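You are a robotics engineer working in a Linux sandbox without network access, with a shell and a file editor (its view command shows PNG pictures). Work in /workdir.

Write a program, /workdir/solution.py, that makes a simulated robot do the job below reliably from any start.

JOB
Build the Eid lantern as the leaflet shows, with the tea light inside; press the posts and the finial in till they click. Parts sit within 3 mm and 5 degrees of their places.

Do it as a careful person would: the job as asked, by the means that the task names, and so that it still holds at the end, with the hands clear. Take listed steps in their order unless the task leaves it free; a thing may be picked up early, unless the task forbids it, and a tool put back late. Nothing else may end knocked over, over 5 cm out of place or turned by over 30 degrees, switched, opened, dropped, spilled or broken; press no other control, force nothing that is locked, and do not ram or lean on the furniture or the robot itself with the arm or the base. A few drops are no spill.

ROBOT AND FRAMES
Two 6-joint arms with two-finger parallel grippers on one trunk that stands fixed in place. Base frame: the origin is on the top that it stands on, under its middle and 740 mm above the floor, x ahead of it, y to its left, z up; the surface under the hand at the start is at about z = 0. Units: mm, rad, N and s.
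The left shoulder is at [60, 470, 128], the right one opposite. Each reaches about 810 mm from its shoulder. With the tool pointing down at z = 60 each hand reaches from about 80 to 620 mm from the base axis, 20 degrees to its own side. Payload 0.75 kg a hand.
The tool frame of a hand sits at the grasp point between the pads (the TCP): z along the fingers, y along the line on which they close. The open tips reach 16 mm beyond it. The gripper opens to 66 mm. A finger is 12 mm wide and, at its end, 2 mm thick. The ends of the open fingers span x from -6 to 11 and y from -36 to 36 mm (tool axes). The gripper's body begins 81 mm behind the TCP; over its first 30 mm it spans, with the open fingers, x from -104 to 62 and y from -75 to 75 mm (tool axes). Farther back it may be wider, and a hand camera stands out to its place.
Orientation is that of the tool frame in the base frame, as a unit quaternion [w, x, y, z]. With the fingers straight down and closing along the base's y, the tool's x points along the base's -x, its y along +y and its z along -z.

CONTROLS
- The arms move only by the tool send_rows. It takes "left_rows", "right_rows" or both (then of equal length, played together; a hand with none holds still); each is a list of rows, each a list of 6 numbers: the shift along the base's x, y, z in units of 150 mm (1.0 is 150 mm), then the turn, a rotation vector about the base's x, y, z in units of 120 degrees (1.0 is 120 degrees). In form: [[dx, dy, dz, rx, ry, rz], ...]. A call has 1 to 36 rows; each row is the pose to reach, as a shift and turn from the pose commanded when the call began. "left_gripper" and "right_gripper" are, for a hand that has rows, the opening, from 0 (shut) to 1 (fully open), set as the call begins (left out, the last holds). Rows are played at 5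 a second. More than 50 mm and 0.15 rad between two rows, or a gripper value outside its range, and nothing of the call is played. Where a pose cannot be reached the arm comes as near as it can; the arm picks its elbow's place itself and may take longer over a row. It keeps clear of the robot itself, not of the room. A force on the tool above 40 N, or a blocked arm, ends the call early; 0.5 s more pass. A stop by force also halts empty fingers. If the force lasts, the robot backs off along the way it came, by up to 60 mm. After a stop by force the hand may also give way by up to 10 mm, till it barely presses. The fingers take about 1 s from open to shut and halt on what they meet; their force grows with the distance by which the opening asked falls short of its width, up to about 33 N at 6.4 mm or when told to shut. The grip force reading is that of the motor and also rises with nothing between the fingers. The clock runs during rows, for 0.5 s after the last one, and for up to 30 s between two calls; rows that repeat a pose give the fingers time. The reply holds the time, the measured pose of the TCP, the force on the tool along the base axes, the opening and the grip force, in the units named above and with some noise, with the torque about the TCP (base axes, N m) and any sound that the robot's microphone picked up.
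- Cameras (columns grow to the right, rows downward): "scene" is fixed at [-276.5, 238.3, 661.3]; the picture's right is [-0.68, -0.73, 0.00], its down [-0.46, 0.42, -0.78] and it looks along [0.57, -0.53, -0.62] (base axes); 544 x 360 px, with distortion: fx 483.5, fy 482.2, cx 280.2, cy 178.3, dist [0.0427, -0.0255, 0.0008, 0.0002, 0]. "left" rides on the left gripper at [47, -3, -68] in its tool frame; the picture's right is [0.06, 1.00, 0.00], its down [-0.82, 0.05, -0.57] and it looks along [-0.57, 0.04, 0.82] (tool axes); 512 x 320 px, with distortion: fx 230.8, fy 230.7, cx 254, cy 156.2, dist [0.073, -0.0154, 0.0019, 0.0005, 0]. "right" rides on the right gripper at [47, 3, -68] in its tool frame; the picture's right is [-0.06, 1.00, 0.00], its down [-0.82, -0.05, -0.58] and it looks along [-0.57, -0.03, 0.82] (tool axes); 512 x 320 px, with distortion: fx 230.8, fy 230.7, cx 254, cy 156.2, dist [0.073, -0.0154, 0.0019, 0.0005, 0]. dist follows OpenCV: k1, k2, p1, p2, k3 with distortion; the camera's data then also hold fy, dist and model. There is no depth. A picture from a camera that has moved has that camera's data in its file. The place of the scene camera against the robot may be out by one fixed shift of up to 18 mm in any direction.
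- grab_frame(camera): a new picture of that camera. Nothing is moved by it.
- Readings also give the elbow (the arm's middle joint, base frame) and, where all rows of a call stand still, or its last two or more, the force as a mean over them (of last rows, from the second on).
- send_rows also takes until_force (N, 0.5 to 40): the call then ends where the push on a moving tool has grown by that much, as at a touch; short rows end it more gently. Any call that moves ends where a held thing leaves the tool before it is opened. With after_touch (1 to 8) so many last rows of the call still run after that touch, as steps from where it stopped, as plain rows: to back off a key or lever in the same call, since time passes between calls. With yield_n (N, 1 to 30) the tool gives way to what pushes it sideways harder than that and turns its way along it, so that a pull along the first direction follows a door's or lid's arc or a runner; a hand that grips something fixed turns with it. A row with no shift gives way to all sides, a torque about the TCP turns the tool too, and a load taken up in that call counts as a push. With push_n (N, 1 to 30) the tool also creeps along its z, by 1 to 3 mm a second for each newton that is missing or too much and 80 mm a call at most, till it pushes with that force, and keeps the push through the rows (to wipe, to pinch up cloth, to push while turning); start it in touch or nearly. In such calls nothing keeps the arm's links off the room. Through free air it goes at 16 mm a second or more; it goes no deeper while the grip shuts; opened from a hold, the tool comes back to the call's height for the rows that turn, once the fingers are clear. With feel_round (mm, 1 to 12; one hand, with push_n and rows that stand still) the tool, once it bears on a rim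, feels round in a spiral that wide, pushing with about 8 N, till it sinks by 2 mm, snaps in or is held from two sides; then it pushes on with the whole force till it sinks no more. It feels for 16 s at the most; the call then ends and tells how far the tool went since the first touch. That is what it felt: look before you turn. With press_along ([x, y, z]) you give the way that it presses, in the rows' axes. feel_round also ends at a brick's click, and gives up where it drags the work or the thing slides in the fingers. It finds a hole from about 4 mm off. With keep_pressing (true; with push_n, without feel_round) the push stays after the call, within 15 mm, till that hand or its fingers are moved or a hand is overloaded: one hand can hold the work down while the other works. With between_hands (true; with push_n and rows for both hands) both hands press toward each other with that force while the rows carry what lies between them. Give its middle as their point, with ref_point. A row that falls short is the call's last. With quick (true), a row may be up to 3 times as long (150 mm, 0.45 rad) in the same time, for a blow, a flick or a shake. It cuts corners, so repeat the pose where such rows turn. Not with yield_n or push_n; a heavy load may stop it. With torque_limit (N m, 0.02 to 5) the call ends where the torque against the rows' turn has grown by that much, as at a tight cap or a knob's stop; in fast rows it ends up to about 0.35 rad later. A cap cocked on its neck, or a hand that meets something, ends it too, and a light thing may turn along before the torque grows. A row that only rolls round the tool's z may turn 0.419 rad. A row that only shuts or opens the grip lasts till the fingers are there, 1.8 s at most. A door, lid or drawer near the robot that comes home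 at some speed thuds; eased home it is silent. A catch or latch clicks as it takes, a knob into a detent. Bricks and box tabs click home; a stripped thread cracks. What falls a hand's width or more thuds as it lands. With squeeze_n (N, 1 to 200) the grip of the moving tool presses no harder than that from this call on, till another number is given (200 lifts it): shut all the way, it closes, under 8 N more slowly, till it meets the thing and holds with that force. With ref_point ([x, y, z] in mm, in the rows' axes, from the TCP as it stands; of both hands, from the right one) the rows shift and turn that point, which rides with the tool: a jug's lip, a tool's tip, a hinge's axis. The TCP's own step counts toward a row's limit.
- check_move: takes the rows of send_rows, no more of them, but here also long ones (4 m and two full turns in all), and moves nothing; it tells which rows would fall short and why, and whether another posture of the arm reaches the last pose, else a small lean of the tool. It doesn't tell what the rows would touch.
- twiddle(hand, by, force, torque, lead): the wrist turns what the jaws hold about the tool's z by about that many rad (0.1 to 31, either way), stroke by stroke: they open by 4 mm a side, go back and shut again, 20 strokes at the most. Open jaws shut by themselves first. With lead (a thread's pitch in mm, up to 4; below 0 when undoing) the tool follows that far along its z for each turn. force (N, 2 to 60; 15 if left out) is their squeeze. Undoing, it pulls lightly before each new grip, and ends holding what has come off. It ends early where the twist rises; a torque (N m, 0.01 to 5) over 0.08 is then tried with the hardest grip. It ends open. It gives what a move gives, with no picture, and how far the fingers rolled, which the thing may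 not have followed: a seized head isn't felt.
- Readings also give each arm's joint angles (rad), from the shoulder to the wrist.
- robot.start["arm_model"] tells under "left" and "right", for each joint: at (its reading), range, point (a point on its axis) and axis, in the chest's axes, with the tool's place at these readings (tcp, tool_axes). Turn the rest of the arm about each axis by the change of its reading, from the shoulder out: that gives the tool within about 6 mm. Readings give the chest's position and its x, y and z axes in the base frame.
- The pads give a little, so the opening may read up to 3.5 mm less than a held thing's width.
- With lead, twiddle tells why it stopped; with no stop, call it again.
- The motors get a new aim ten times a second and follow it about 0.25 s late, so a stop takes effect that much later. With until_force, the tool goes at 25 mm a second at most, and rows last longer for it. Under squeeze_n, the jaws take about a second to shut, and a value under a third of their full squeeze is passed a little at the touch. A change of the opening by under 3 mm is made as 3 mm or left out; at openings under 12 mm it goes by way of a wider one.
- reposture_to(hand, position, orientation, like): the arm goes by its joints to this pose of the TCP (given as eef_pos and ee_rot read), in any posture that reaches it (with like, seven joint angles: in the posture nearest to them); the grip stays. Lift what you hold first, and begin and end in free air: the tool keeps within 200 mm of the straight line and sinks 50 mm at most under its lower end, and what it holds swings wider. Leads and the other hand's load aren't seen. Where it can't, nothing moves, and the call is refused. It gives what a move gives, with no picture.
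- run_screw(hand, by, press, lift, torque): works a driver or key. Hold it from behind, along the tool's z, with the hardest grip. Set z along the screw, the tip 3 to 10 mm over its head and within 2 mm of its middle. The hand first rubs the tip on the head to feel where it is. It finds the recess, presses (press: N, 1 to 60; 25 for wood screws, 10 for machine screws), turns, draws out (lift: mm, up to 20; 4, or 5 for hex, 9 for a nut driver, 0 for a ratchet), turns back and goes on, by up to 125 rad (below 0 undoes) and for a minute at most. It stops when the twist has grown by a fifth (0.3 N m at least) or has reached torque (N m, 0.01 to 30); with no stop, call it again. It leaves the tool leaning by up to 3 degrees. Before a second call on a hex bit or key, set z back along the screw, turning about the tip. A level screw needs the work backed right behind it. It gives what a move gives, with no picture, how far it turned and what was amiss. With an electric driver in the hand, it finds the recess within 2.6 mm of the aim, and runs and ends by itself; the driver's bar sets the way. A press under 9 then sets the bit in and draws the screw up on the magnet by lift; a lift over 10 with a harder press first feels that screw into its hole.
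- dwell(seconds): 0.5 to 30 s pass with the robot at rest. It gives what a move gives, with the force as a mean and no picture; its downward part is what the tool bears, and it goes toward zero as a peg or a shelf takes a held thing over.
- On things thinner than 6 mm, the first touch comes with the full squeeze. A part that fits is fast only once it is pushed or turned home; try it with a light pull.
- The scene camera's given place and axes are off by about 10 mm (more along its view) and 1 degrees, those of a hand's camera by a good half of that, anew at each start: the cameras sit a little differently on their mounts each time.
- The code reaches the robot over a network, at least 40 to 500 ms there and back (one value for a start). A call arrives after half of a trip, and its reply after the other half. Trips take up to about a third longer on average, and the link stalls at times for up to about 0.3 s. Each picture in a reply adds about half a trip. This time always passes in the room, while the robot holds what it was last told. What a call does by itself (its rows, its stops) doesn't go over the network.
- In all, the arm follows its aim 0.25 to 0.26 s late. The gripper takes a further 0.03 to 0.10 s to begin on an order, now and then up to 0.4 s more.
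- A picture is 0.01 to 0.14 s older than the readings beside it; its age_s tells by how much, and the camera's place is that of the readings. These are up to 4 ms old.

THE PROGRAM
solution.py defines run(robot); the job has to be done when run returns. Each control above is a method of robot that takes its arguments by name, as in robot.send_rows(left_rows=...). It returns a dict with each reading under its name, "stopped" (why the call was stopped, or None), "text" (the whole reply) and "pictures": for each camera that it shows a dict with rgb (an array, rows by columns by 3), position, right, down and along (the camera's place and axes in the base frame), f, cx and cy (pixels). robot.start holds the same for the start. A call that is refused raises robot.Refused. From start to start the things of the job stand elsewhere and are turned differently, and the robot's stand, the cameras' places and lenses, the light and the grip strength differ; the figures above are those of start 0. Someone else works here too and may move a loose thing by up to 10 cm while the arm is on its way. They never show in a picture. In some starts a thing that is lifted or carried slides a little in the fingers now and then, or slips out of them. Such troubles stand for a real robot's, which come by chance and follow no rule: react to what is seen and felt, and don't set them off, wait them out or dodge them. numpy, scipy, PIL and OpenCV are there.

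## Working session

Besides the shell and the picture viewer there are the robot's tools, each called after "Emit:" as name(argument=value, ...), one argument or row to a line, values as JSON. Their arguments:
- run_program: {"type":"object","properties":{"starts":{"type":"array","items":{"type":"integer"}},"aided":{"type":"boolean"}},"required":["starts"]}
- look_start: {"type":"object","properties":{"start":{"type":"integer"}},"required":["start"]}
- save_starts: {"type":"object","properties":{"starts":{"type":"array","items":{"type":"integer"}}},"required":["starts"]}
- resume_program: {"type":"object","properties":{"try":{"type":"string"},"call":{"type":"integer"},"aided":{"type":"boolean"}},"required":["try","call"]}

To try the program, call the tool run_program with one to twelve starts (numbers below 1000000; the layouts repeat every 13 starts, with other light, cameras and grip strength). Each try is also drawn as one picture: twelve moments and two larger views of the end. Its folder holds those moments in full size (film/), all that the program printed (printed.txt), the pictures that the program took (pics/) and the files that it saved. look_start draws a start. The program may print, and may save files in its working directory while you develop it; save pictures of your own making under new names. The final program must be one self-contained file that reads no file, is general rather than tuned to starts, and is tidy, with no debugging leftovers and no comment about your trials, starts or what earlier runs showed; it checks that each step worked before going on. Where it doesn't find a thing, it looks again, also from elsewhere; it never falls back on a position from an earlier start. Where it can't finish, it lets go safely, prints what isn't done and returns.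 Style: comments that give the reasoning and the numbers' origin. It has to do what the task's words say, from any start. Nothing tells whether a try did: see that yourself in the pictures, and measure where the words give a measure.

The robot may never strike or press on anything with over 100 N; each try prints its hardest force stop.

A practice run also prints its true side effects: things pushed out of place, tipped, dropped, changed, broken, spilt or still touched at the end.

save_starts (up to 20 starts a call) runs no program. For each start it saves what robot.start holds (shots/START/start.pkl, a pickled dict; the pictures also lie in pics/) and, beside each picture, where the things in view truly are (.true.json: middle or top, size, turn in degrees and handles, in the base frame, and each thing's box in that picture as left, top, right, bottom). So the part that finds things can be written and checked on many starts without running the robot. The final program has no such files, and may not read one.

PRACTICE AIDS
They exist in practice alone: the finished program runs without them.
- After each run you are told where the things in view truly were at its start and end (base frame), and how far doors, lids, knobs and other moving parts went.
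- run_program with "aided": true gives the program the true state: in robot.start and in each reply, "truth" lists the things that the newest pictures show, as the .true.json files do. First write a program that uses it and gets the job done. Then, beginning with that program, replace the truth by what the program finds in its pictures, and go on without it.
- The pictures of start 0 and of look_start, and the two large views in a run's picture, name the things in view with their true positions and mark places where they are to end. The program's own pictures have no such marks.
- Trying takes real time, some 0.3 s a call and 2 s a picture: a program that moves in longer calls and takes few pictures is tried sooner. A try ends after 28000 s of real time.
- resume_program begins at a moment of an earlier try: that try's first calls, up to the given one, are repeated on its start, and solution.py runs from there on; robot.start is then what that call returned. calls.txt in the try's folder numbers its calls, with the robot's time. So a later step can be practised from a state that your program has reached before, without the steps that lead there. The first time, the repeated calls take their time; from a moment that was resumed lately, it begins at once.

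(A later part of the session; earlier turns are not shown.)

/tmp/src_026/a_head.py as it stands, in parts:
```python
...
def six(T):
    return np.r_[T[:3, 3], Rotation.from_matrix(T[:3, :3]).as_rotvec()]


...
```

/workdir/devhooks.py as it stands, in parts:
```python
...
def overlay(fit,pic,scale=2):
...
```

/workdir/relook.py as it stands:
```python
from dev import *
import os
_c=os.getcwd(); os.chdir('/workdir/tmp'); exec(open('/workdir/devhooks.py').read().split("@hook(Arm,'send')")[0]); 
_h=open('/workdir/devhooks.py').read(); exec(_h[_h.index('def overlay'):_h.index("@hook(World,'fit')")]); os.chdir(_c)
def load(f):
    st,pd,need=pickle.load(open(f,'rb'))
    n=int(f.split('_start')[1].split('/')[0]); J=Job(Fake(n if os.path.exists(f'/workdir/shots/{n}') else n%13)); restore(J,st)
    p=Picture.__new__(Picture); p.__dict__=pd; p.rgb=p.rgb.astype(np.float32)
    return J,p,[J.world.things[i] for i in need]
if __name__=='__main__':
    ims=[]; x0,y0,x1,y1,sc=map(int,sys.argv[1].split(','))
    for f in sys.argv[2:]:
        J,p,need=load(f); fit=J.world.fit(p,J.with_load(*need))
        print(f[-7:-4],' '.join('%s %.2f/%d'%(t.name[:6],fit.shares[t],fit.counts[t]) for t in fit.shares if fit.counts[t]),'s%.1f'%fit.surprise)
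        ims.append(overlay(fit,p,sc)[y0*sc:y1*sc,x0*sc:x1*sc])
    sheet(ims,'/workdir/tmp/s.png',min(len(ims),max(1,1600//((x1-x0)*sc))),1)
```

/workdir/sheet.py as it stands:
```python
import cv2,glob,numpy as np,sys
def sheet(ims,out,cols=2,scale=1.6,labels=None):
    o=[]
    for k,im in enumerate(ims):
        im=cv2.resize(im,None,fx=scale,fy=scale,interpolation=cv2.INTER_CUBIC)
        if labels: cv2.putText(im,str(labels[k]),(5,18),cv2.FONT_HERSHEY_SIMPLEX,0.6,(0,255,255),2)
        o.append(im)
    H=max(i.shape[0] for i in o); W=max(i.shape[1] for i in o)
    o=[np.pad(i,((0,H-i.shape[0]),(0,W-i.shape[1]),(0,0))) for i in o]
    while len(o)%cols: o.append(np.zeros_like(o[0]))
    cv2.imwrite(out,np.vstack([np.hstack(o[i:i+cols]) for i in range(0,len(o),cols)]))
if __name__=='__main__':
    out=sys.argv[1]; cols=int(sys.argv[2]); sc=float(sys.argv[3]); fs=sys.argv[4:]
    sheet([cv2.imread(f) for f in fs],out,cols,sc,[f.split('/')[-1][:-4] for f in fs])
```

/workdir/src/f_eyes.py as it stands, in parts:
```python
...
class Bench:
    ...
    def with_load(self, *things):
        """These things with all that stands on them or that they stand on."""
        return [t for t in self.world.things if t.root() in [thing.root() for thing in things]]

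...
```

View /workdir/tmp/s.png

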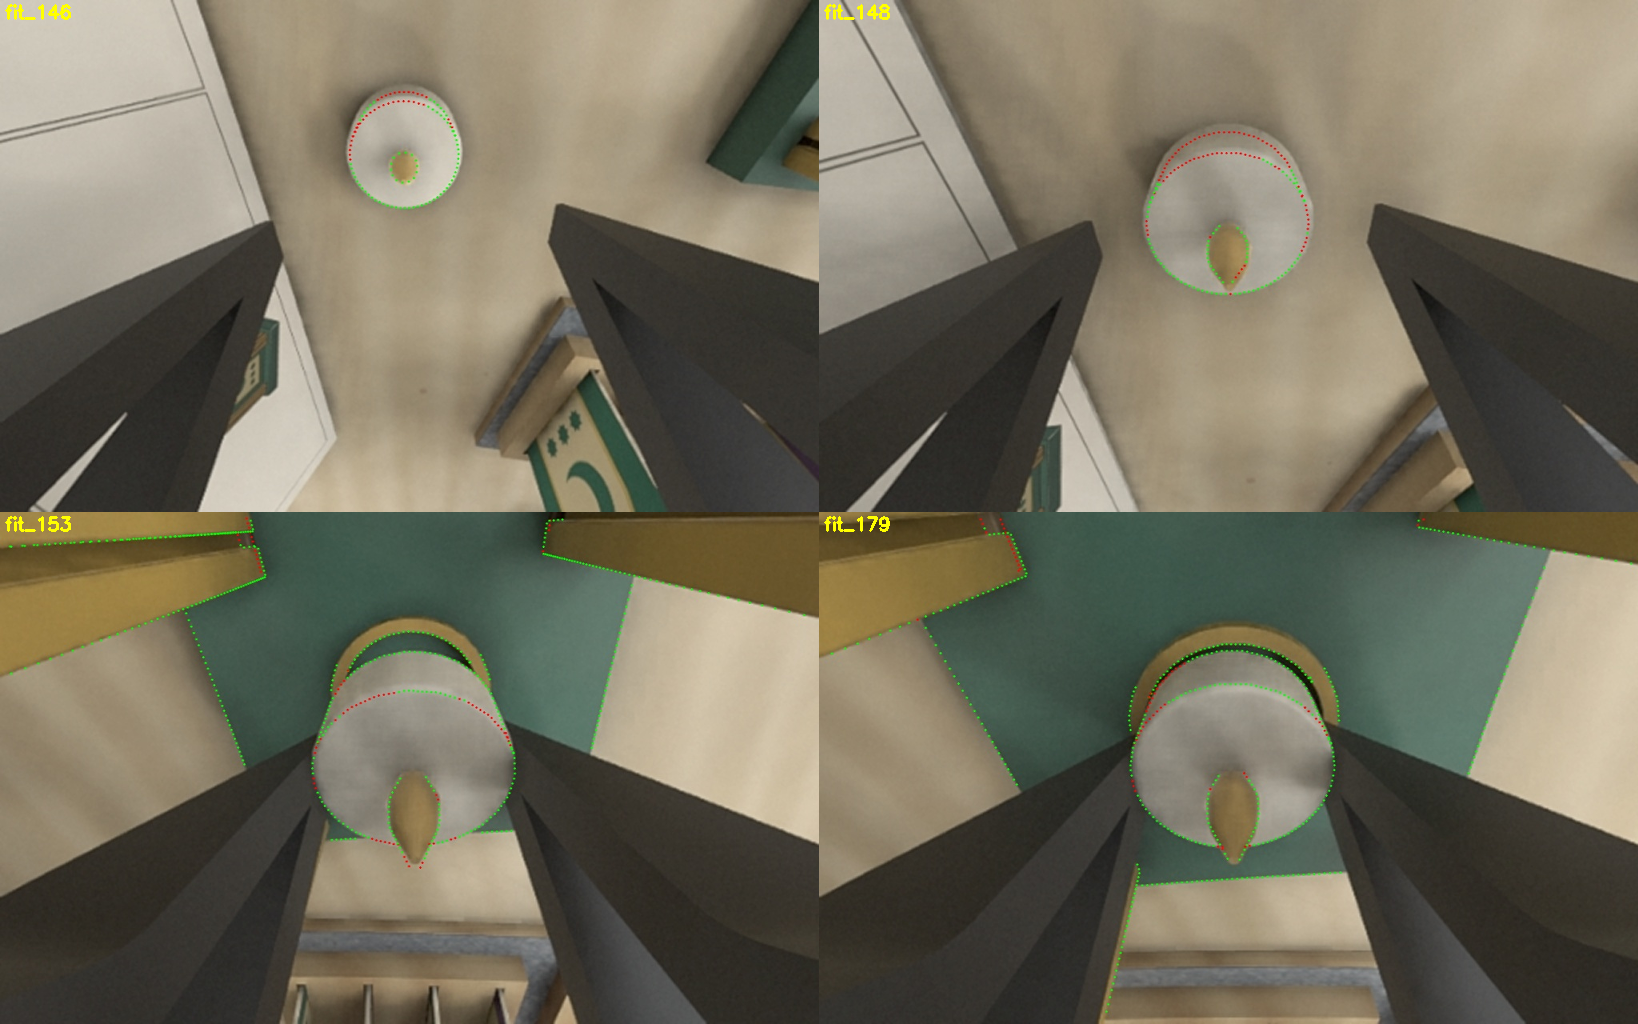

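```bash
cd /workdir; sed -n '/checkpoint 08/,$p' runs/029_start11/log.txt | cut -c1-230 | head -64
```

```text
== checkpoint 08 call 226 t 351.2
227  354.5 travel   tool [339.9 -67.3 157.4] F [-1.5 -2.2 -0.2] o19.8  
228   look rack 0.99/288 green  0.94/97 green  0.93/88 s1.5   -> tool [339.9 -67.4 157.6]
229  356.5 straight tool [339.9 -65.6 116.5] F [0.9 0.8 0.9] o19.8  
230   look rack 0.98/265 green  0.94/124 green  0.94/112 s1.8   -> tool [339.9 -65.7 116.3]
231  358.1 straight tool [339.4 -67.   96.3] F [-0.5 -0.7  0.9] o19.8  
232  359.6 relax    tool [339.3 -67.6  96.1] F [-0.  -0.7 -0.2] o0.7  
233  361.5 straight held [197.21  67.29  30.67] [-0.    0.22  5.25] F [ 1.4  0.  -2.1] o0.7  
234  366.9 travel   held [-41.09   0.68 140.48] [-0.18 -0.03  0.49] F [2.1 1.6 1.4] o0.7  
235   look base 0.97/31 post 1.00/28 post 1.00/51 post 0.92/37 post 0.64/25 purple 0.63/79 green  0.76/181 purple 0.58/36 tea li 0.51/81 s2.2  grip [-2.21 -1.25 -0.97  0.73 -1.28  0.05] -> held [-42.22  -1.35 141.8 ] [0.6  1.23 0.
236  369.5 straight held [-42.04   0.56 127.15] [-0.28  0.13 -0.04] F [-0.8  0.8  0.6] o0.7  
237   look base 0.97/33 post 0.97/34 post 0.89/55 post 0.89/46 post 0.79/14 purple 0.56/91 green  0.74/183 purple 0.46/26 tea li 0.56/84 s2.0  grip [-0.2  -0.03 -0.38  0.04 -0.2  -0.02] -> held [-41.61   0.2  127.64] [-0.32  0.27 
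238  371.7 inch     held [-41.85   0.07 125.29] [-0.24  0.21  0.13] F [-0.9  0.9  0.4] o0.7  
239  372.8 inch     held [-41.7    0.12 122.6 ] [-0.35  0.33  0.12] F [-0.4  0.3  0.4] o0.7  
240  373.9 inch     held [-41.88   0.2  120.4 ] [-0.23  0.22  0.12] F [0.4 0.4 0.6] o0.7  
241  375.1 inch     held [-41.83  -0.58 118.7 ] [-0.23  0.21  0.  ] F [-0.6  0.5  0.8] o0.7  
242  376.2 inch     held [-41.72  -0.58 117.59] [-0.35  0.21  0.11] F [-0.2  0.2  6.5] o0.7  
243  377.3 inch     held [-41.44  -0.74 117.3 ] [-0.47  0.32  0.11] F [-0.9  0.5  9.9] o0.7  
244  378.4 inch     held [-41.28  -0.89 117.23] [-0.59  0.55  0.1 ] F [-2.1 -0.2 12.5] o0.7  
245   look base 0.95/37 post 0.97/38 post 0.95/56 post 0.93/43 post 1.00/7 purple 0.58/98 green  0.78/183 purple 0.45/22 tea li 0.59/82 s1.4  grip [ 2.97  0.03  0.49  0.11  1.53 -0.05] -> held [-40.81   2.04 116.79] [-0.57 -0.98  
246  381.1 relax    held [-41.41   1.92 117.04] [-0.48 -0.88  0.25] F [-1.1 -0.7  2.1] o0.7  
247  382.4 straight held [-41.28   1.85 133.04] [-0.6  -0.77  0.28] F [ 0.   0.  -1.3] o0.7  
248  383.5 travel   held [-41.84   0.45 140.62] [-0.25  0.04 -0.18] F [-0.9 -0.2 -1.7] o0.7  
249   !! SLIDE green panel [-4.05 -0.51  2.32  0.02 -1.7   0.03]
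249   look base 1.00/34 post 1.00/22 post 1.00/53 post 0.94/36 post 0.71/24 purple 0.68/69 green  0.79/179 purple 0.62/40 tea li 0.59/81 s1.1  grip [ 0.36  0.1  -1.37  0.01  0.05  0.  ] -> held [-42.18  -3.36 139.62] [-0.21  1.74 
250  386.1 straight held [-40.96  -0.06 127.1 ] [-0.32  0.08 -0.22] F [-0.6  0.9  0.9] o0.7  
251   look base 0.97/34 post 0.94/34 post 0.91/55 post 0.98/45 post 1.00/7 purple 0.56/91 green  0.78/180 purple 0.35/26 tea li 0.63/81 s1.8  grip [ 0.06  0.03 -0.89  0.03 -0.11 -0.01] -> held [-40.88  -0.25 128.04] [-0.28  0.21 -
252  388.4 inch     held [-41.32   0.27 125.61] [-0.17  0.08 -0.18] F [-0.1  1.3  0.8] o0.7  
253  389.5 inch     held [-42.24  -0.4  123.71] [-0.18  0.08 -0.19] F [-0.4  1.   1.5] o0.7  
254  390.6 inch     held [-42.36  -0.29 119.92] [-0.18  0.08 -0.2 ] F [1.5 0.  0.8] o0.7  
255  391.7 inch     held [-42.26  -0.38 118.32] [-0.18  0.08 -0.2 ] F [0.3 0.9 0.8] o0.7  
256  392.8 inch     held [-41.49  -0.31 117.61] [-0.29  0.08 -0.2 ] F [0.8 0.7 8.8] o0.7  
257  393.9 inch     held [-41.    -0.63 117.65] [-0.64  0.41 -0.33] F [-0.3  0.8 11.5] o0.7  
258   look base 0.94/35 post 0.95/37 post 0.95/56 post 0.92/49 post 0.83/12 purple 0.58/96 green  0.77/173 purple 0.43/23 tea li 0.62/82 s1.2  grip [ 0.8  -0.23 -1.21  0.3   0.2  -0.07] -> held [-41.51  -0.04 119.  ] [-0.31  0.27 
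259  396.6 relax    held [-42.32  -0.8  118.32] [-0.24  0.45 -0.25] F [-0.6 -0.3 -0.9] o0.7  
260  397.9 straight held [-41.91  -0.26 133.31] [-0.36  0.45 -0.11] F [ 0.1  0.4 -0.8] o0.7  
261  399.0 travel   held [-42.12   0.28 141.06] [-0.   -0.12 -0.19] F [-1.5 -1.2 -1.4] o0.7  
262   look base 0.94/34 post 1.00/32 post 0.98/51 post 0.91/45 post 0.76/17 purple 0.52/84 green  0.73/185 purple 0.62/32 tea li 0.57/77 s2.2  grip [-0.45  0.14 -0.76 -0.12 -0.25  0.03] -> held [-41.59  -0.4  141.94] [-0.2   0.11 
263  401.4 straight held [-41.85   0.01 127.67] [-0.11  0.03 -0.22] F [-0.3  0.1  1.1] o0.7  
264   look base 0.97/34 post 0.97/37 post 0.89/55 post 0.91/46 post 0.85/13 purple 0.56/91 green  0.74/185 purple 0.42/26 tea li 0.60/82 s1.0  grip [-0.22  0.06 -0.16 -0.05 -0.15  0.01] -> held [-41.81  -0.34 127.86] [-0.2   0.17 
265  403.6 inch     held [-42.8   -1.01 124.58] [0.07 0.19 0.03] F [ 0.5 -0.3  0.6] o0.7  
266  404.7 inch     held [-42.95  -1.31 123.08] [0.19 0.19 0.03] F [-0.2  0.4  1.6] o0.7  
267  405.8 inch     held [-43.12  -1.1  120.18] [ 0.19  0.19 -0.09] F [1.  0.4 0.4] o0.7  
268  406.9 inch     held [-42.39  -0.91 119.39] [ 0.08  0.3  -0.09] F [ 0.5 -0.3  2.8] o0.7  
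269  408.1 inch     held [-41.66  -0.85 118.99] [-0.03  0.3  -0.21] F [-0.1  0.   8.4] o0.7  
270  409.2 inch     held [-41.62  -1.07 118.83] [-0.15  0.64 -0.22] F [ 1.1  0.3 11.2] o0.7  
271   look base 0.97/36 post 1.00/38 post 0.93/56 post 0.88/42 post 1.00/7 purple 0.57/98 green  0.73/185 purple 0.52/23 tea li 0.59/82 s1.6  grip [ 3.6   0.6   0.63 -0.29  1.82  0.16] -> held [-41.02   2.13 118.35] [-0.5  -1.14 -
272  411.9 relax    held [-41.49   2.23 118.54] [-0.43 -1.08 -0.27] F [-1.9  0.1  1.8] o0.7  
273  413.2 straight held [-41.63   1.67 133.45] [-0.55 -0.85 -0.25] F [ 0.7  0.2 -1.8] o0.7  
274  414.4 travel   held [-41.87  -0.15 140.23] [-0.21  0.08 -0.36] F [ 0.8  0.3 -0.8] o0.7  
275   !! SLIDE green panel [-3.97 -0.66  3.71  0.1  -1.48 -0.13]
275   look base 1.00/33 post 1.00/22 post 0.96/55 post 0.97/36 post 0.71/24 purple 0.65/72 green  0.79/179 purple 0.59/39 tea li 0.52/81 s1.4  grip [ 0.22  0.07 -1.79  0.05 -0.08 -0.01] -> held [-42.17  -3.46 138.23] [-0.07  1.55 
276  417.0 straight held [-42.42   0.84 126.77] [-0.04  0.03 -0.3 ] F [0.  0.6 1. ] o0.7  
277   look base 0.97/34 post 1.00/34 post 0.95/55 post 0.91/44 post 0.73/15 purple 0.59/91 green  0.75/183 purple 0.40/25 tea li 0.62/81 s1.7  grip [-0.03  0.05 -0.94  0.02 -0.15 -0.01] -> held [-42.27   0.58 127.84] [-0.04  0.15 
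278  419.2 inch     held [-41.79  -0.27 126.07] [-0.03  0.19 -0.26] F [ 1.  -0.1  1.1] o0.7  
279  420.3 inch     held [-41.61  -0.23 122.97] [-0.03  0.19 -0.27] F [0.1 0.3 1.2] o0.7  
280  421.4 inch     held [-41.32  -0.58 120.58] [-0.15  0.3  -0.28] F [ 0.1 -0.3  0.5] o0.7  
281  422.5 inch     held [-41.22  -0.57 120.18] [-0.15  0.3  -0.28] F [ 0.6 -0.3  0.7] o0.7  
282  423.7 inch     held [-41.75  -0.02 118.17] [-0.03  0.19 -0.28] F [-0.1 -0.6  2. ] o0.7  
283  424.8 inch     held [-41.16  -0.08 118.07] [-0.14  0.19 -0.28] F [ 0.7 -0.5  8.2] o0.7  
284  425.9 inch     held [-40.51  -0.39 118.09] [-0.38  0.41 -0.29] F [-0.1 -1.4 12.1] o0.7  
285   look base 0.89/37 post 0.95/37 post 0.93/56 post 0.98/43 post 0.80/10 purple 0.59/97 green  0.77/168 purple 0.59/22 tea li 0.59/82 s1.2  grip [ 2.09 -0.18 -0.7   0.28  0.94 -0.02] -> held [-40.54   1.38 118.93] [-0.12 -0.52 
286  428.5 relax    held [-40.95   1.2  119.16] [-0.11 -0.41 -0.17] F [0.3 0.6 1.6] o0.7  
287  429.8 straight held [-40.59   0.94 134.85] [-0.22 -0.42 -0.14] F [ 0.  -0.7 -1. ] o0.7  
```

```bash
cd /workdir; python3 sheet.py tmp/s.png 2 0.8 runs/029_start11/fit_{237,245,251,258}.jpg
```

```text
(no output)
```

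View /workdir/tmp/s.png

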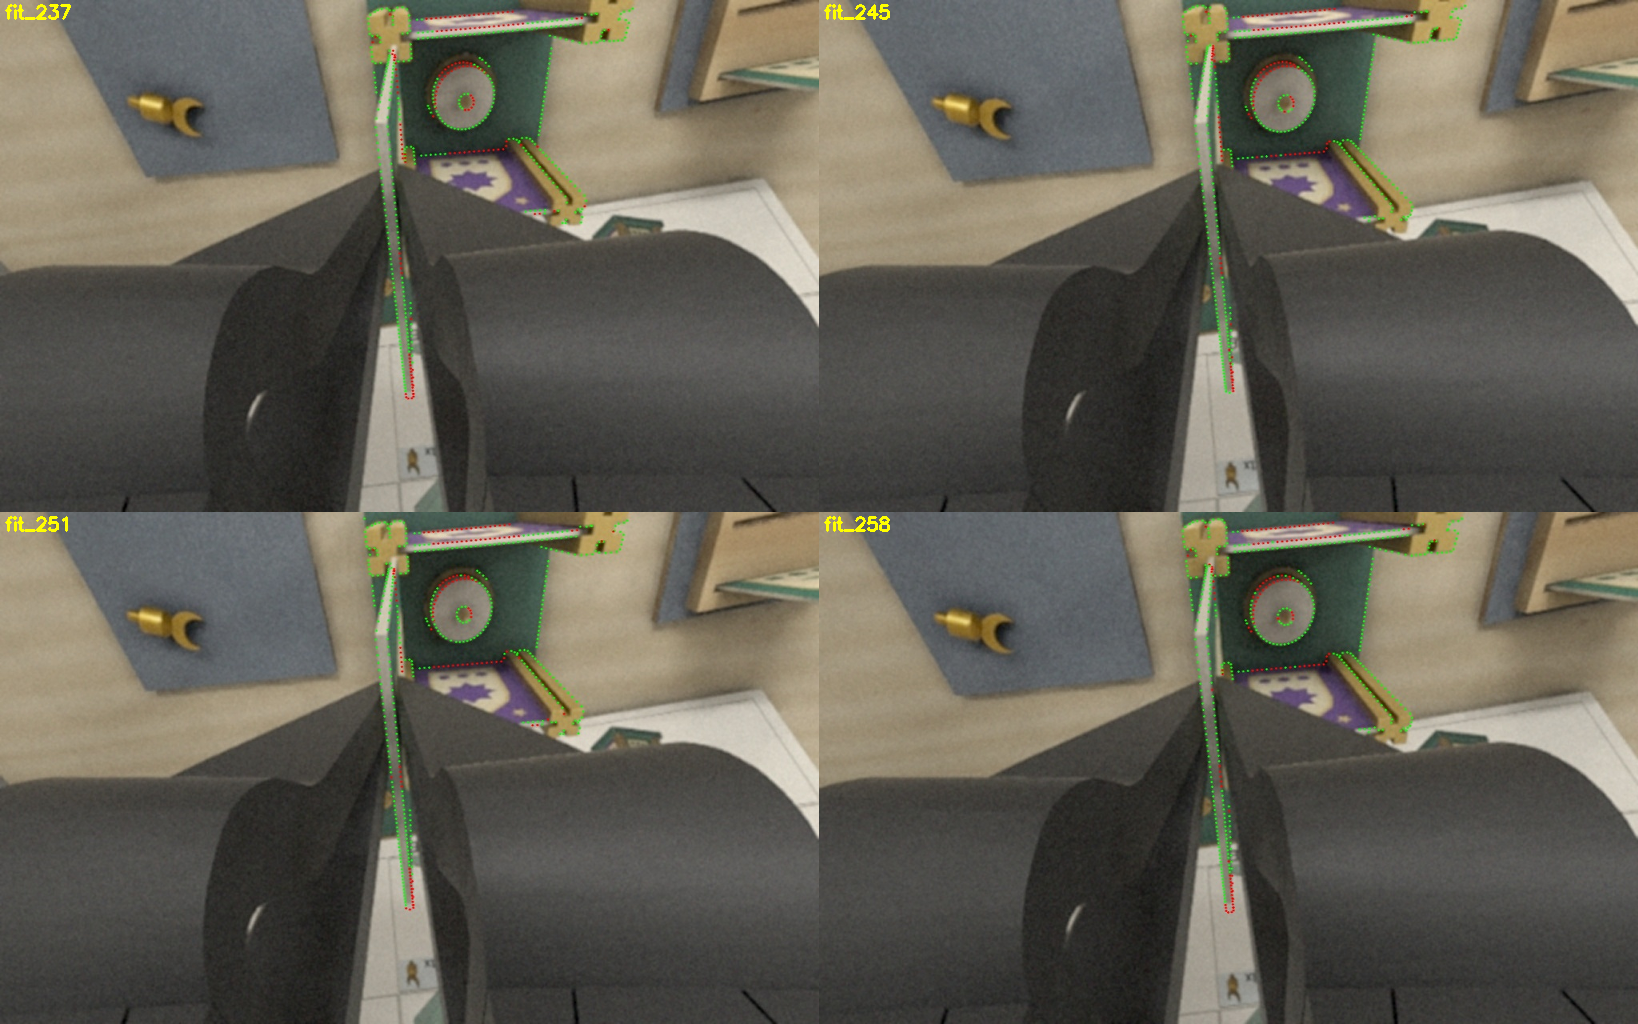

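```bash
cd /workdir; cat > t9.py <<'E'
from relook import *
ims=[]
for n in sys.argv[2:]:
    J,p,need=load(f'runs/{sys.argv[1]}/look_{n}.pkl')
    im=(255*np.clip(p.rgb/255,0,1)**0.75).astype(np.uint8)[:,:,::-1]
    sc=8; x0,y0,x1,y1=222,0,272,100
    a=cv2.resize(im,None,fx=sc,fy=sc,interpolation=cv2.INTER_CUBIC)
    fit=J.world.fit(p,J.with_load(*need)); b=overlay(fit,p,sc)
    ims+=[a[y0*sc:y1*sc,x0*sc:x1*sc],b[y0*sc:y1*sc,x0*sc:x1*sc]]
    print(n,six(J.held.pose)*[1,1,1,57.3,57.3,57.3], np.sqrt(np.diag(J.world.cov)[J.held.slot])*[1,1,1,57.3,57.3,57.3])
sheet(ims,'/workdir/tmp/s.png',4,1)
E
python3 t9.py 029_start11 237 245; cat dev.py | head -60
```

```text
237 [ -14.74   -1.25   86.97 -179.27   -0.08   -2.51] [0.85 0.23 0.99 0.14 0.53 0.1 ]
245 [ -14.94   -1.28   86.59 -179.23   -0.05   -2.83] [2.6  1.61 1.38 1.01 1.57 0.51]
import glob, pickle, sys, json
for f in sorted(glob.glob('/workdir/src/*.py')):
    exec(compile(open(f).read(), f, 'exec'))
np.set_printoptions(precision=2, suppress=True, linewidth=200)
from sheet import sheet
def qmat(q): return Rotation.from_quat([q[1],q[2],q[3],q[0]]).as_matrix()
def draw(fit, pic, scale=3, crop=None, gamma=0.75):
    im=(255*np.clip(pic.rgb/255,0,1)**gamma).astype(np.uint8)[:,:,::-1]
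    im=cv2.resize(im,None,fx=scale,fy=scale,interpolation=cv2.INTER_CUBIC)
    for i,m in fit.marks.items():
        if m.picture is not pic or not len(m.points): continue
        T=fit.items[i][2]
        g,w=m.choose(T,1.5); uv=pic.project(apply(T,m.points))
        for p,ww in zip(uv,w):
            c=tuple(int(v) for v in ((p+0.5)*scale-0.5)*16)
            cv2.circle(im,c,16,(0,255,0) if ww>0.15 else (0,0,255),-1,cv2.LINE_AA,4)
    if crop is not None:
        x0,y0,x1,y1=[int(c*scale) for c in crop]; im=im[y0:y1,x0:x1]
    return im
def resid(fit):
    out=[]
    for i,m in fit.marks.items():
        T=fit.items[i][2]; g,w=m.choose(T,1.5); r=g; k=w>0.15
        out.append(r[k])
    r=np.concatenate(out); return float(np.sqrt(np.mean(r**2))) if len(r) else 0
class Fake:
    def __init__(s,n): s.start=pickle.load(open(f'/workdir/shots/{n}/start.pkl','rb'))
def survey_data(n):
    f=sorted(glob.glob(f'/workdir/runs/01[23]_start{n}/out.pkl'))[-1]
    return pickle.load(open(f,'rb'))
def setup(n,D=None):
    D=survey_data(n) if D is None else D
    R=Arm(Fake(n),'right')
    R.gains=table_gains([d['data']['rgb'] for d in D[:5]])
    P=[]
    for d in D:
        class G:
            def grab_frame(s,camera): return {'pictures':{'right':d['data']}}
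        R.robot=G(); R.read=d['read']; R.q=d['q']; R.opening=d['opening']
        P.append(R.look())
    R.mount,share=find_mount(P[:2],R.nominal_mount)
    tr={}
    for d in D:
        for t in d['truth']: tr[(t['name'],tuple(t['centre']))]=t
    return R,P,list(tr.values()),share
def tpose(tr,name): 
    t=[t for t in tr if name in t['name']][0]; return t
```

View /workdir/tmp/s.png

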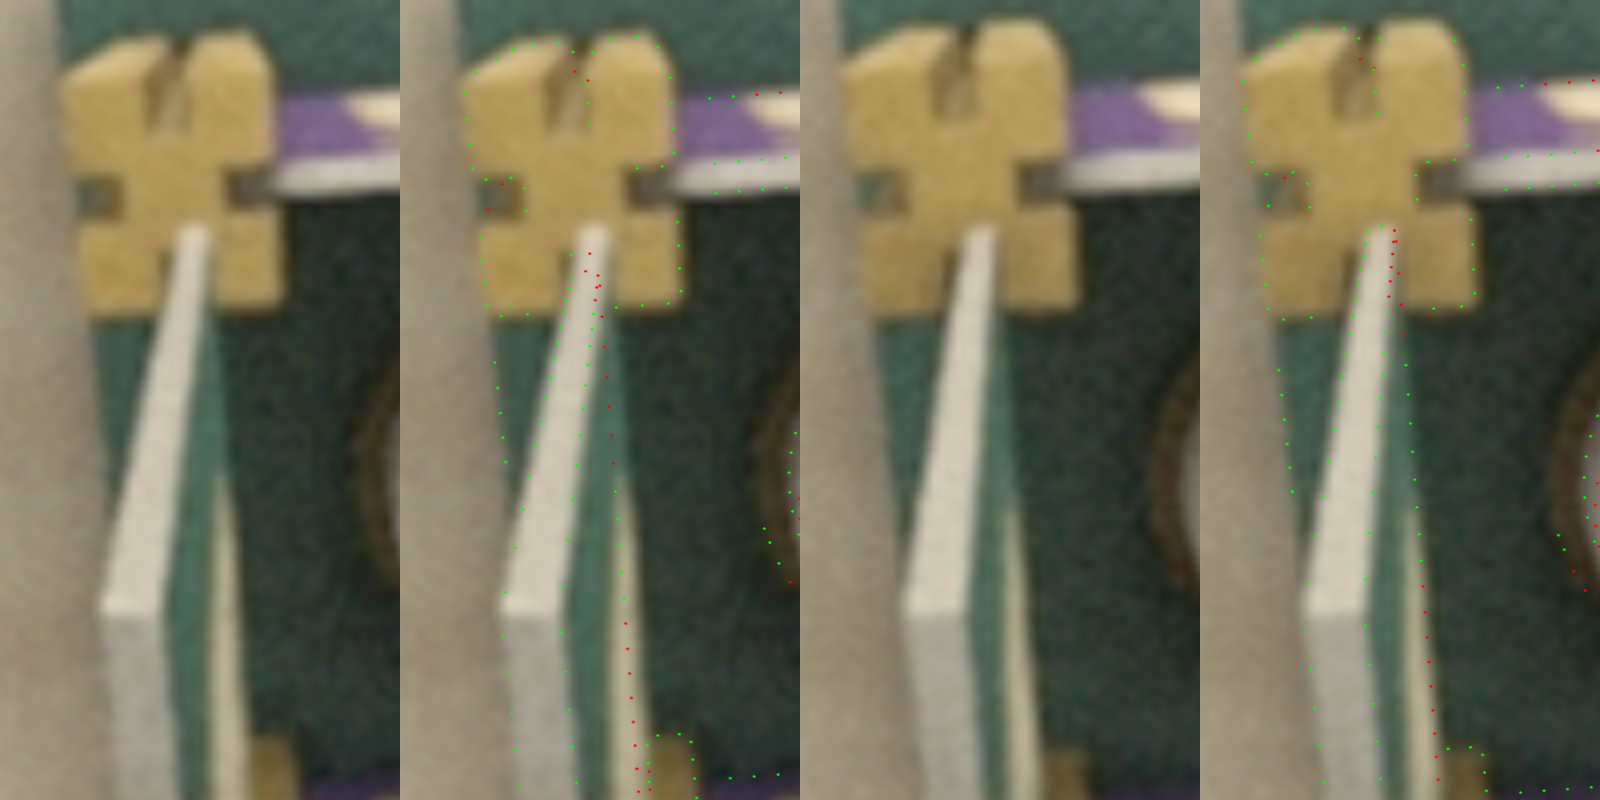

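```bash
cd /workdir; sed -n '/checkpoint 07/,$p' runs/029_start17/log.txt | cut -c1-230 | head -44
```

```text
== checkpoint 07 call 218 t 389.8
219  395.1 travel   tool [435.  -60.9 158.8] F [-2.2 -1.7 -0.6] o19.9  
220   look rack 1.00/201 green  0.90/93 purple 0.78/126 green  0.96/74 s0.9   -> tool [434.7 -60.8 159.1]
221  398.2 straight tool [434.  -60.2 120.2] F [-1.  -0.6  1.4] o19.9  
222   look rack 0.99/187 green  0.85/97 purple 0.84/161 green  0.98/62 s3.1   -> tool [433.9 -60.4 120.3]
223  400.5 straight tool [433.9 -59.7 100.1] F [5.  5.5 1. ] o19.9  
224  402.2 relax    tool [432.4 -59.6 101.1] F [-1.4 -0.7 -0.1] o0.9  
225  404.3 straight held [ 162.43 -150.21   33.03] [-0.06  0.29 -3.11] F [-4.3 -3.4 -1.7] o0.9  
226  409.6 travel   held [ 40.11  -0.32 139.27] [ 0.3  -0.04  0.4 ] F [2.5 2.5 1.8] o0.9  
227   !! SLIDE purple panel [-0.9  -1.78  7.97  0.24 -0.97  2.2 ]
227   look base 0.98/48 post 1.00/32 post 0.93/15 post 0.98/66 post 0.95/60 purple 0.83/83 purple 0.51/125 tea li 0.72/80 s1.3  grip [ 0.08 -0.05 -1.09 -0.03  0.02  0.13] -> held [ 38.61  -0.94 132.52] [ 0.53  0.9  -1.97]
228  412.5 straight held [ 40.58   0.87 127.56] [-0.17 -0.32  0.15] F [0.1 1.2 0.5] o0.9  
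229   look base 1.00/50 post 1.00/35 post 1.00/10 post 0.96/68 post 0.97/62 purple 0.87/85 purple 0.52/133 tea li 0.76/84 s1.3  grip [ 0.03  0.06 -0.68 -0.    0.04 -0.07] -> held [ 40.36   0.73 128.26] [-0.22 -0.29  0.21]
230  415.3 inch     held [ 40.47   0.96 126.34] [-0.18 -0.37  0.24] F [0.7 0.9 0.3] o0.9  
231  416.6 inch     held [ 40.76   0.79 123.24] [-0.18 -0.37  0.26] F [-0.2  0.3  1.5] o0.9  
232  417.9 inch     held [ 42.51  -0.38 120.35] [-0.18 -0.37  0.28] F [-0.1  0.5  0.8] o0.9  
233  419.2 inch     held [ 42.93  -0.75 118.95] [-0.18 -0.37  0.29] F [-0.4  0.3  1.2] o0.9  
234  420.6 inch     held [ 43.53  -1.09 116.63] [-0.3  -0.38  0.3 ] F [0.7 1.3 2.3] o0.9  
235  421.9 inch     held [ 42.72  -1.51 114.65] [-0.18 -0.37  0.32] F [0.5 0.9 0.3] o0.9  
236  423.2 inch     held [ 42.6   -1.4  111.95] [-0.18 -0.37  0.34] F [-0.3  1.3  5.5] o0.9  
237  424.5 inch     held [ 43.6   -1.35 111.73] [-0.29 -0.38  0.34] F [0.1 1.2 8.2] o0.9  
238  425.8 inch     held [ 44.22  -1.02 111.33] [-0.53 -0.28  0.46] F [0.9 0.7 9.1] o0.9  
239  427.1 inch     held [ 44.26   0.07 110.43] [-0.53 -0.27  0.47] F [-1.   1.5  9.5] o0.9  
240   look base 0.93/54 post 0.95/38 post 1.00/14 post 0.99/77 post 0.97/70 purple 0.96/94 purple 0.55/136 tea li 0.81/84 s2.4  grip [-1.16 -1.37 -1.09  0.95 -0.42  0.12] -> held [ 42.37  -1.19 111.61] [0.38 0.24 0.5 ]
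241  430.4 inch     held [43.63  2.34 99.72] [0.01 0.3  0.62] F [-2.6 -0.7 10.1] o1.0  
242  432.3 inch     held [44.66  5.07 91.65] [-0.57  0.27  0.8 ] F [-6.4 -1.6 17.5] o1.0  
243  434.2 inch     held [49.08 10.16 80.83] [-1.48 -0.25  1.68] F [-9.6 -1.2 23.7] o1.0  
!! MOVED lantern base [ 281. -193.   18.] -> [ 303. -192.   11.] yaw 176.0 tilt 0
!! MOVED battery tea light [ 282. -193.   43.] -> [ 303. -192.   36.] yaw 6.0 tilt 0
244  436.1 inch     held [47.08  0.64 64.96] [-1.71  0.14  2.37] F [-8.5  1.  23.2] o1.0  
245  437.9 inch     held [48.3  -2.33 57.37] [-2.89  0.73  2.67] F [-6.8  2.8 29.6] o1.0  
246  439.8 inch     held [ 47.64 -13.53  45.3 ] [-3.86  1.76  2.19] F [ 0.4  8.1 25.2] o1.0  
!! MOVED battery tea light [ 304. -195.   36.] -> [ 299. -196.   43.] yaw 5.0 tilt 7
247  441.8 inch     held [ 51.01 -10.12  31.88] [-4.33  3.02  1.61] F [ 6.7 10.2 23.7] o1.0  
!! MOVED lantern base [ 301. -196.   18.] -> [ 288. -211.   20.] yaw 173.0 tilt 9
!! MOVED battery tea light [ 299. -196.   43.] -> [ 284. -212.   44.] yaw 3.0 tilt 9
248  443.5 inch     held [31.9   0.88  3.16] [-1.16  1.31  1.1 ] F [ 3.8  3.6 16.3] o1.0  
249  445.1 relax    held [31.93  0.59  3.48] [-1.28  1.42  1.1 ] F [0.7 2.4 3. ] o1.0  
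250  446.8 relax    held [31.34  0.25  3.69] [-1.16  1.43  1.1 ] F [ 0.7  1.1 -0.4] o16.1  
251  448.9 rise     tool [ 264. -169.  146.] F [ 0.4  0.4 -0.9] o16.0  
252  450.6 travel   tool [ 258.8 -240.6  144.9] F [1.7 1.7 0.6] o16.0  
253   look post 0.00/8 purple 0.74/90 s4.6 MISSING ['base', 'purple panel']  -> tool [ 259.  -240.8  144.9]
254  456.6 travel   tool [ 267.3 -102.1  147.2] F [-2.1 -4.  -0.6] o16.0  
255   look base 0.00/7 post 0.00/8 s0.0 MISSING ['base', 'purple panel']  -> tool [ 267.5 -102.4  147.3]
```

```bash
cd /workdir; for d in runs/02[569]_start*; do echo -n "$d: "; awk '/== checkpoint/{if($3!="survey"&&$3>="02")printf "%s:%d ",$3,n; n=0} / relax /{r=1} /look/&&prev~/inch|push/{n++} {prev=$0}' $d/log.txt; echo; done
```

```text
runs/025_start1: free:0 posts:4 tea:1 panels:4 roof:1 
runs/025_start2: free:0 posts:4 tea:1 panels:5 roof:1 
runs/025_start3: free:0 posts:4 tea:1 panels:4 
runs/025_start4: free:0 posts:4 tea:1 panels:4 roof:1 
runs/026_start10: free:0 posts:4 tea:1 panels:4 roof:1 
runs/026_start11: free:0 posts:4 
runs/026_start12: free:0 posts:4 tea:1 panels:4 roof:1 
runs/026_start5: free:0 posts:4 tea:1 panels:4 roof:1 
runs/026_start6: free:0 posts:4 tea:1 panels:4 roof:1 
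runs/026_start7: free:0 posts:4 
runs/026_start8: 
runs/026_start9: free:0 posts:4 tea:1 panels:4 roof:1 
runs/029_start11: 02:1 03:1 04:1 05:1 06:1 07:1 08:1 
runs/029_start15: 02:1 03:1 04:1 05:1 06:1 07:1 08:1 09:1 10:0 11:1 12:1 
runs/029_start16: 02:1 03:1 04:1 05:1 06:1 07:1 08:1 09:1 10:1 11:1 12:3 
runs/029_start17: 02:1 03:1 04:1 05:1 06:1 07:2 
runs/029_start7: 02:1 03:1 04:1 05:1 06:1 07:1 08:1 09:1 10:1 11:1 12:1 
runs/029_start8: 02:1 03:1 04:1 05:1 
```

```bash
cd /workdir; python3 sheet.py tmp/s.png 2 0.8 runs/029_start17/fit_{222,227,229,240}.jpg; sed -n '/checkpoint 06/,/checkpoint 07/p' runs/029_start17/log.txt | cut -c1-130 | grep -v travel | tail -48
```

```text
172  318.8 straight tool [364.1 -52.4  97.4] F [-0.3 -0.6  0.9] o19.8  
173  320.5 relax    tool [363.7 -53.1  96.6] F [-1.1 -1.3 -0.2] o0.9  
174  322.6 straight held [168.44 -80.08  30.86] [-0.13  0.29 -2.75] F [-0.1 -0.7 -1.6] o0.9  
176   look base 1.00/73 post 0.91/35 post 0.98/100 post 0.94/34 post 1.00/10 purple 0.76/165 tea li 0.75/76 s6.8  grip [ 3.67 -2.5
177  330.1 straight held [-42.71  -1.57 127.07] [ 0.15 -0.01  0.25] F [1.  1.9 1.3] o0.9  
178   !! SLIDE purple panel [ 0.18  0.68 -0.87 -0.08 -0.4  -0.89]
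178   look base 1.00/80 post 1.00/42 post 0.98/107 post 0.97/33 post 1.00/13 purple 0.94/167 tea li 0.79/84 s4.6  grip [ 0.    1.4
179  332.6 inch     held [-41.24  -1.17 124.46] [-0.08 -0.59  3.16] F [2.2 2.3 1.4] o0.9  
180  333.8 inch     held [-40.98  -0.62 121.67] [-0.2  -0.48  3.3 ] F [2.  1.2 0.6] o0.9  
181  335.1 inch     held [-40.08  -0.73 120.8 ] [-0.44 -0.26  3.43] F [1.2 0.  3.1] o0.9  
182  336.4 inch     held [-40.51  -0.83 120.7 ] [-0.43 -0.27  3.89] F [-0.2  1.3  2.9] o0.9  
183  337.7 inch     held [-40.2   -1.29 120.61] [-0.54 -0.16  3.89] F [0.6 0.8 4.3] o0.9  
184  339.0 inch     held [-40.1   -1.46 120.53] [-0.66 -0.05  3.9 ] F [0.1 1.5 5.1] o0.9  
185  340.3 inch     held [-40.18  -1.65 120.46] [-0.67  0.07  3.9 ] F [0.  1.7 7.2] o0.9  
186  341.6 inch     held [-39.91  -1.87 120.18] [-1.02  0.28  4.03] F [-0.2  2.   8. ] o0.9  
187  342.9 inch     held [-39.95  -1.74 119.2 ] [-1.14  0.39  3.93] F [-2.5  0.8  9.8] o0.9  
188  344.3 inch     held [-39.81  -1.5  118.7 ] [-1.37  0.5   3.94] F [-2.2  0.  11.6] o0.9  
189   look base 0.96/89 post 0.96/56 post 0.98/105 post 0.95/39 post 1.00/11 purple 0.98/165 tea li 0.83/86 s1.9  grip [-2.35 -0.5
190  347.5 relax    held [-40.27  -3.01 118.4 ] [-1.    1.96  3.78] F [-0.9 -0.4  2.1] o0.9  
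191  349.0 straight held [-39.84  -3.63 133.59] [-1.    1.97  3.78] F [ 0.  -0.1 -1.4] o0.9  
193   look base 1.00/74 post 0.97/36 post 0.97/101 post 0.97/37 post 1.00/10 purple 0.72/165 tea li 0.72/64 s2.1  grip [-0.52  0.1
194  353.3 straight held [-42.77  -0.02 124.7 ] [ 0.21 -0.56 -0.49] F [0.4 0.2 1.2] o0.9  
195   !! SLIDE purple panel [ 0.32 -1.45 -3.08  0.05 -1.56  2.79]
195   look base 1.00/73 post 0.98/41 post 0.99/109 post 1.00/42 post 1.00/10 purple 0.74/171 tea li 0.79/73 s1.7  grip [ 0.   -0. 
196  356.2 inch     held [-42.38  -1.06 125.09] [ 0.16  1.13 -3.4 ] F [-0.1  0.1  0.2] o0.9  
197  357.5 inch     held [-42.1   -1.13 123.29] [ 0.16  1.14 -3.5 ] F [ 1.  -0.5  1.2] o0.9  
198  358.8 inch     held [-42.2   -0.82 120.82] [ 0.27  1.14 -3.48] F [-0.4 -0.1  1.8] o0.9  
199  360.1 inch     held [-42.08  -0.53 120.44] [ 0.38  1.15 -3.47] F [ 0.5 -0.3  1.9] o0.9  
200  361.4 inch     held [-42.34   0.74 118.03] [ 0.5   1.05 -3.57] F [ 1.1 -1.   1.7] o0.9  
201  362.7 inch     held [-42.29  -0.31 116.54] [ 0.38  1.15 -3.33] F [-0.4 -0.5  1.6] o0.9  
202  364.0 inch     held [-42.4   -0.48 114.04] [ 0.38  1.15 -3.31] F [0.5 0.1 1.7] o0.9  
203  365.4 inch     held [-42.53  -0.06 111.05] [ 0.37  1.15 -3.29] F [0.2 0.1 1.7] o0.9  
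204  366.7 inch     held [-42.75   0.04 109.75] [ 0.37  1.14 -3.28] F [ 0.6 -1.1  1.9] o0.9  
205   look base 1.00/74 post 1.00/48 post 0.96/112 post 1.00/49 post 1.00/7 purple 0.63/168 tea li 0.80/82 s1.5  grip [-1.53 -0.68
206  370.0 inch     held [-42.88  -1.9   96.65] [ 0.62  1.79 -3.45] F [-1.2 -1.3  2.1] o0.9  
207  371.9 inch     held [-42.65   0.25  82.41] [ 0.59  1.91 -3.57] F [ 1.5 -1.2  1.8] o0.9  
208  373.8 inch     held [-41.53  -0.11  67.55] [ 0.7   1.78 -3.58] F [ 0.2 -1.1  0.8] o0.9  
209  375.7 inch     held [-40.88   0.09  51.51] [ 0.55  1.86 -3.58] F [ 0.8 -1.   1.2] o0.9  
210  377.7 inch     held [-41.59   0.21  36.35] [ 0.41  1.81 -2.9 ] F [0.  0.5 1.3] o0.9  
211  379.6 inch     held [-40.34   0.33  24.24] [ 0.05  1.75 -2.82] F [-3.   0.1 12.4] o0.9  
212  381.3 inch     held [-39.47   0.18  24.01] [-0.54  1.94 -2.82] F [-3.5 -1.5 18.8] o1.0  
213  382.8 inch     held [-38.72  -0.54  23.97] [-1.03  2.37 -2.82] F [-3.9 -2.3 25.8] o1.0  
214  384.4 relax    held [-39.91  -0.87  24.3 ] [-1.03  2.48 -2.82] F [ 0.8 -1.   1. ] o0.9  
215  386.1 relax    held [-39.91  -0.59  24.37] [-1.03  2.36 -2.71] F [0.1 0.4 0. ] o15.9  
216  388.2 rise     tool [ 261.9 -242.1  152.8] F [-0.5  0.7 -1.5] o15.9  
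218   look base 1.00/43 post 0.97/67 post 0.99/103 post 0.97/128 post 1.00/22 purple 0.98/96 tea li 0.88/86 s2.7   -> tool [ 268. 
  seated purple panel [-0.   -0.17 -0.25 -0.08  0.01 -0.02]
== checkpoint 07 call 218 t 389.8
```

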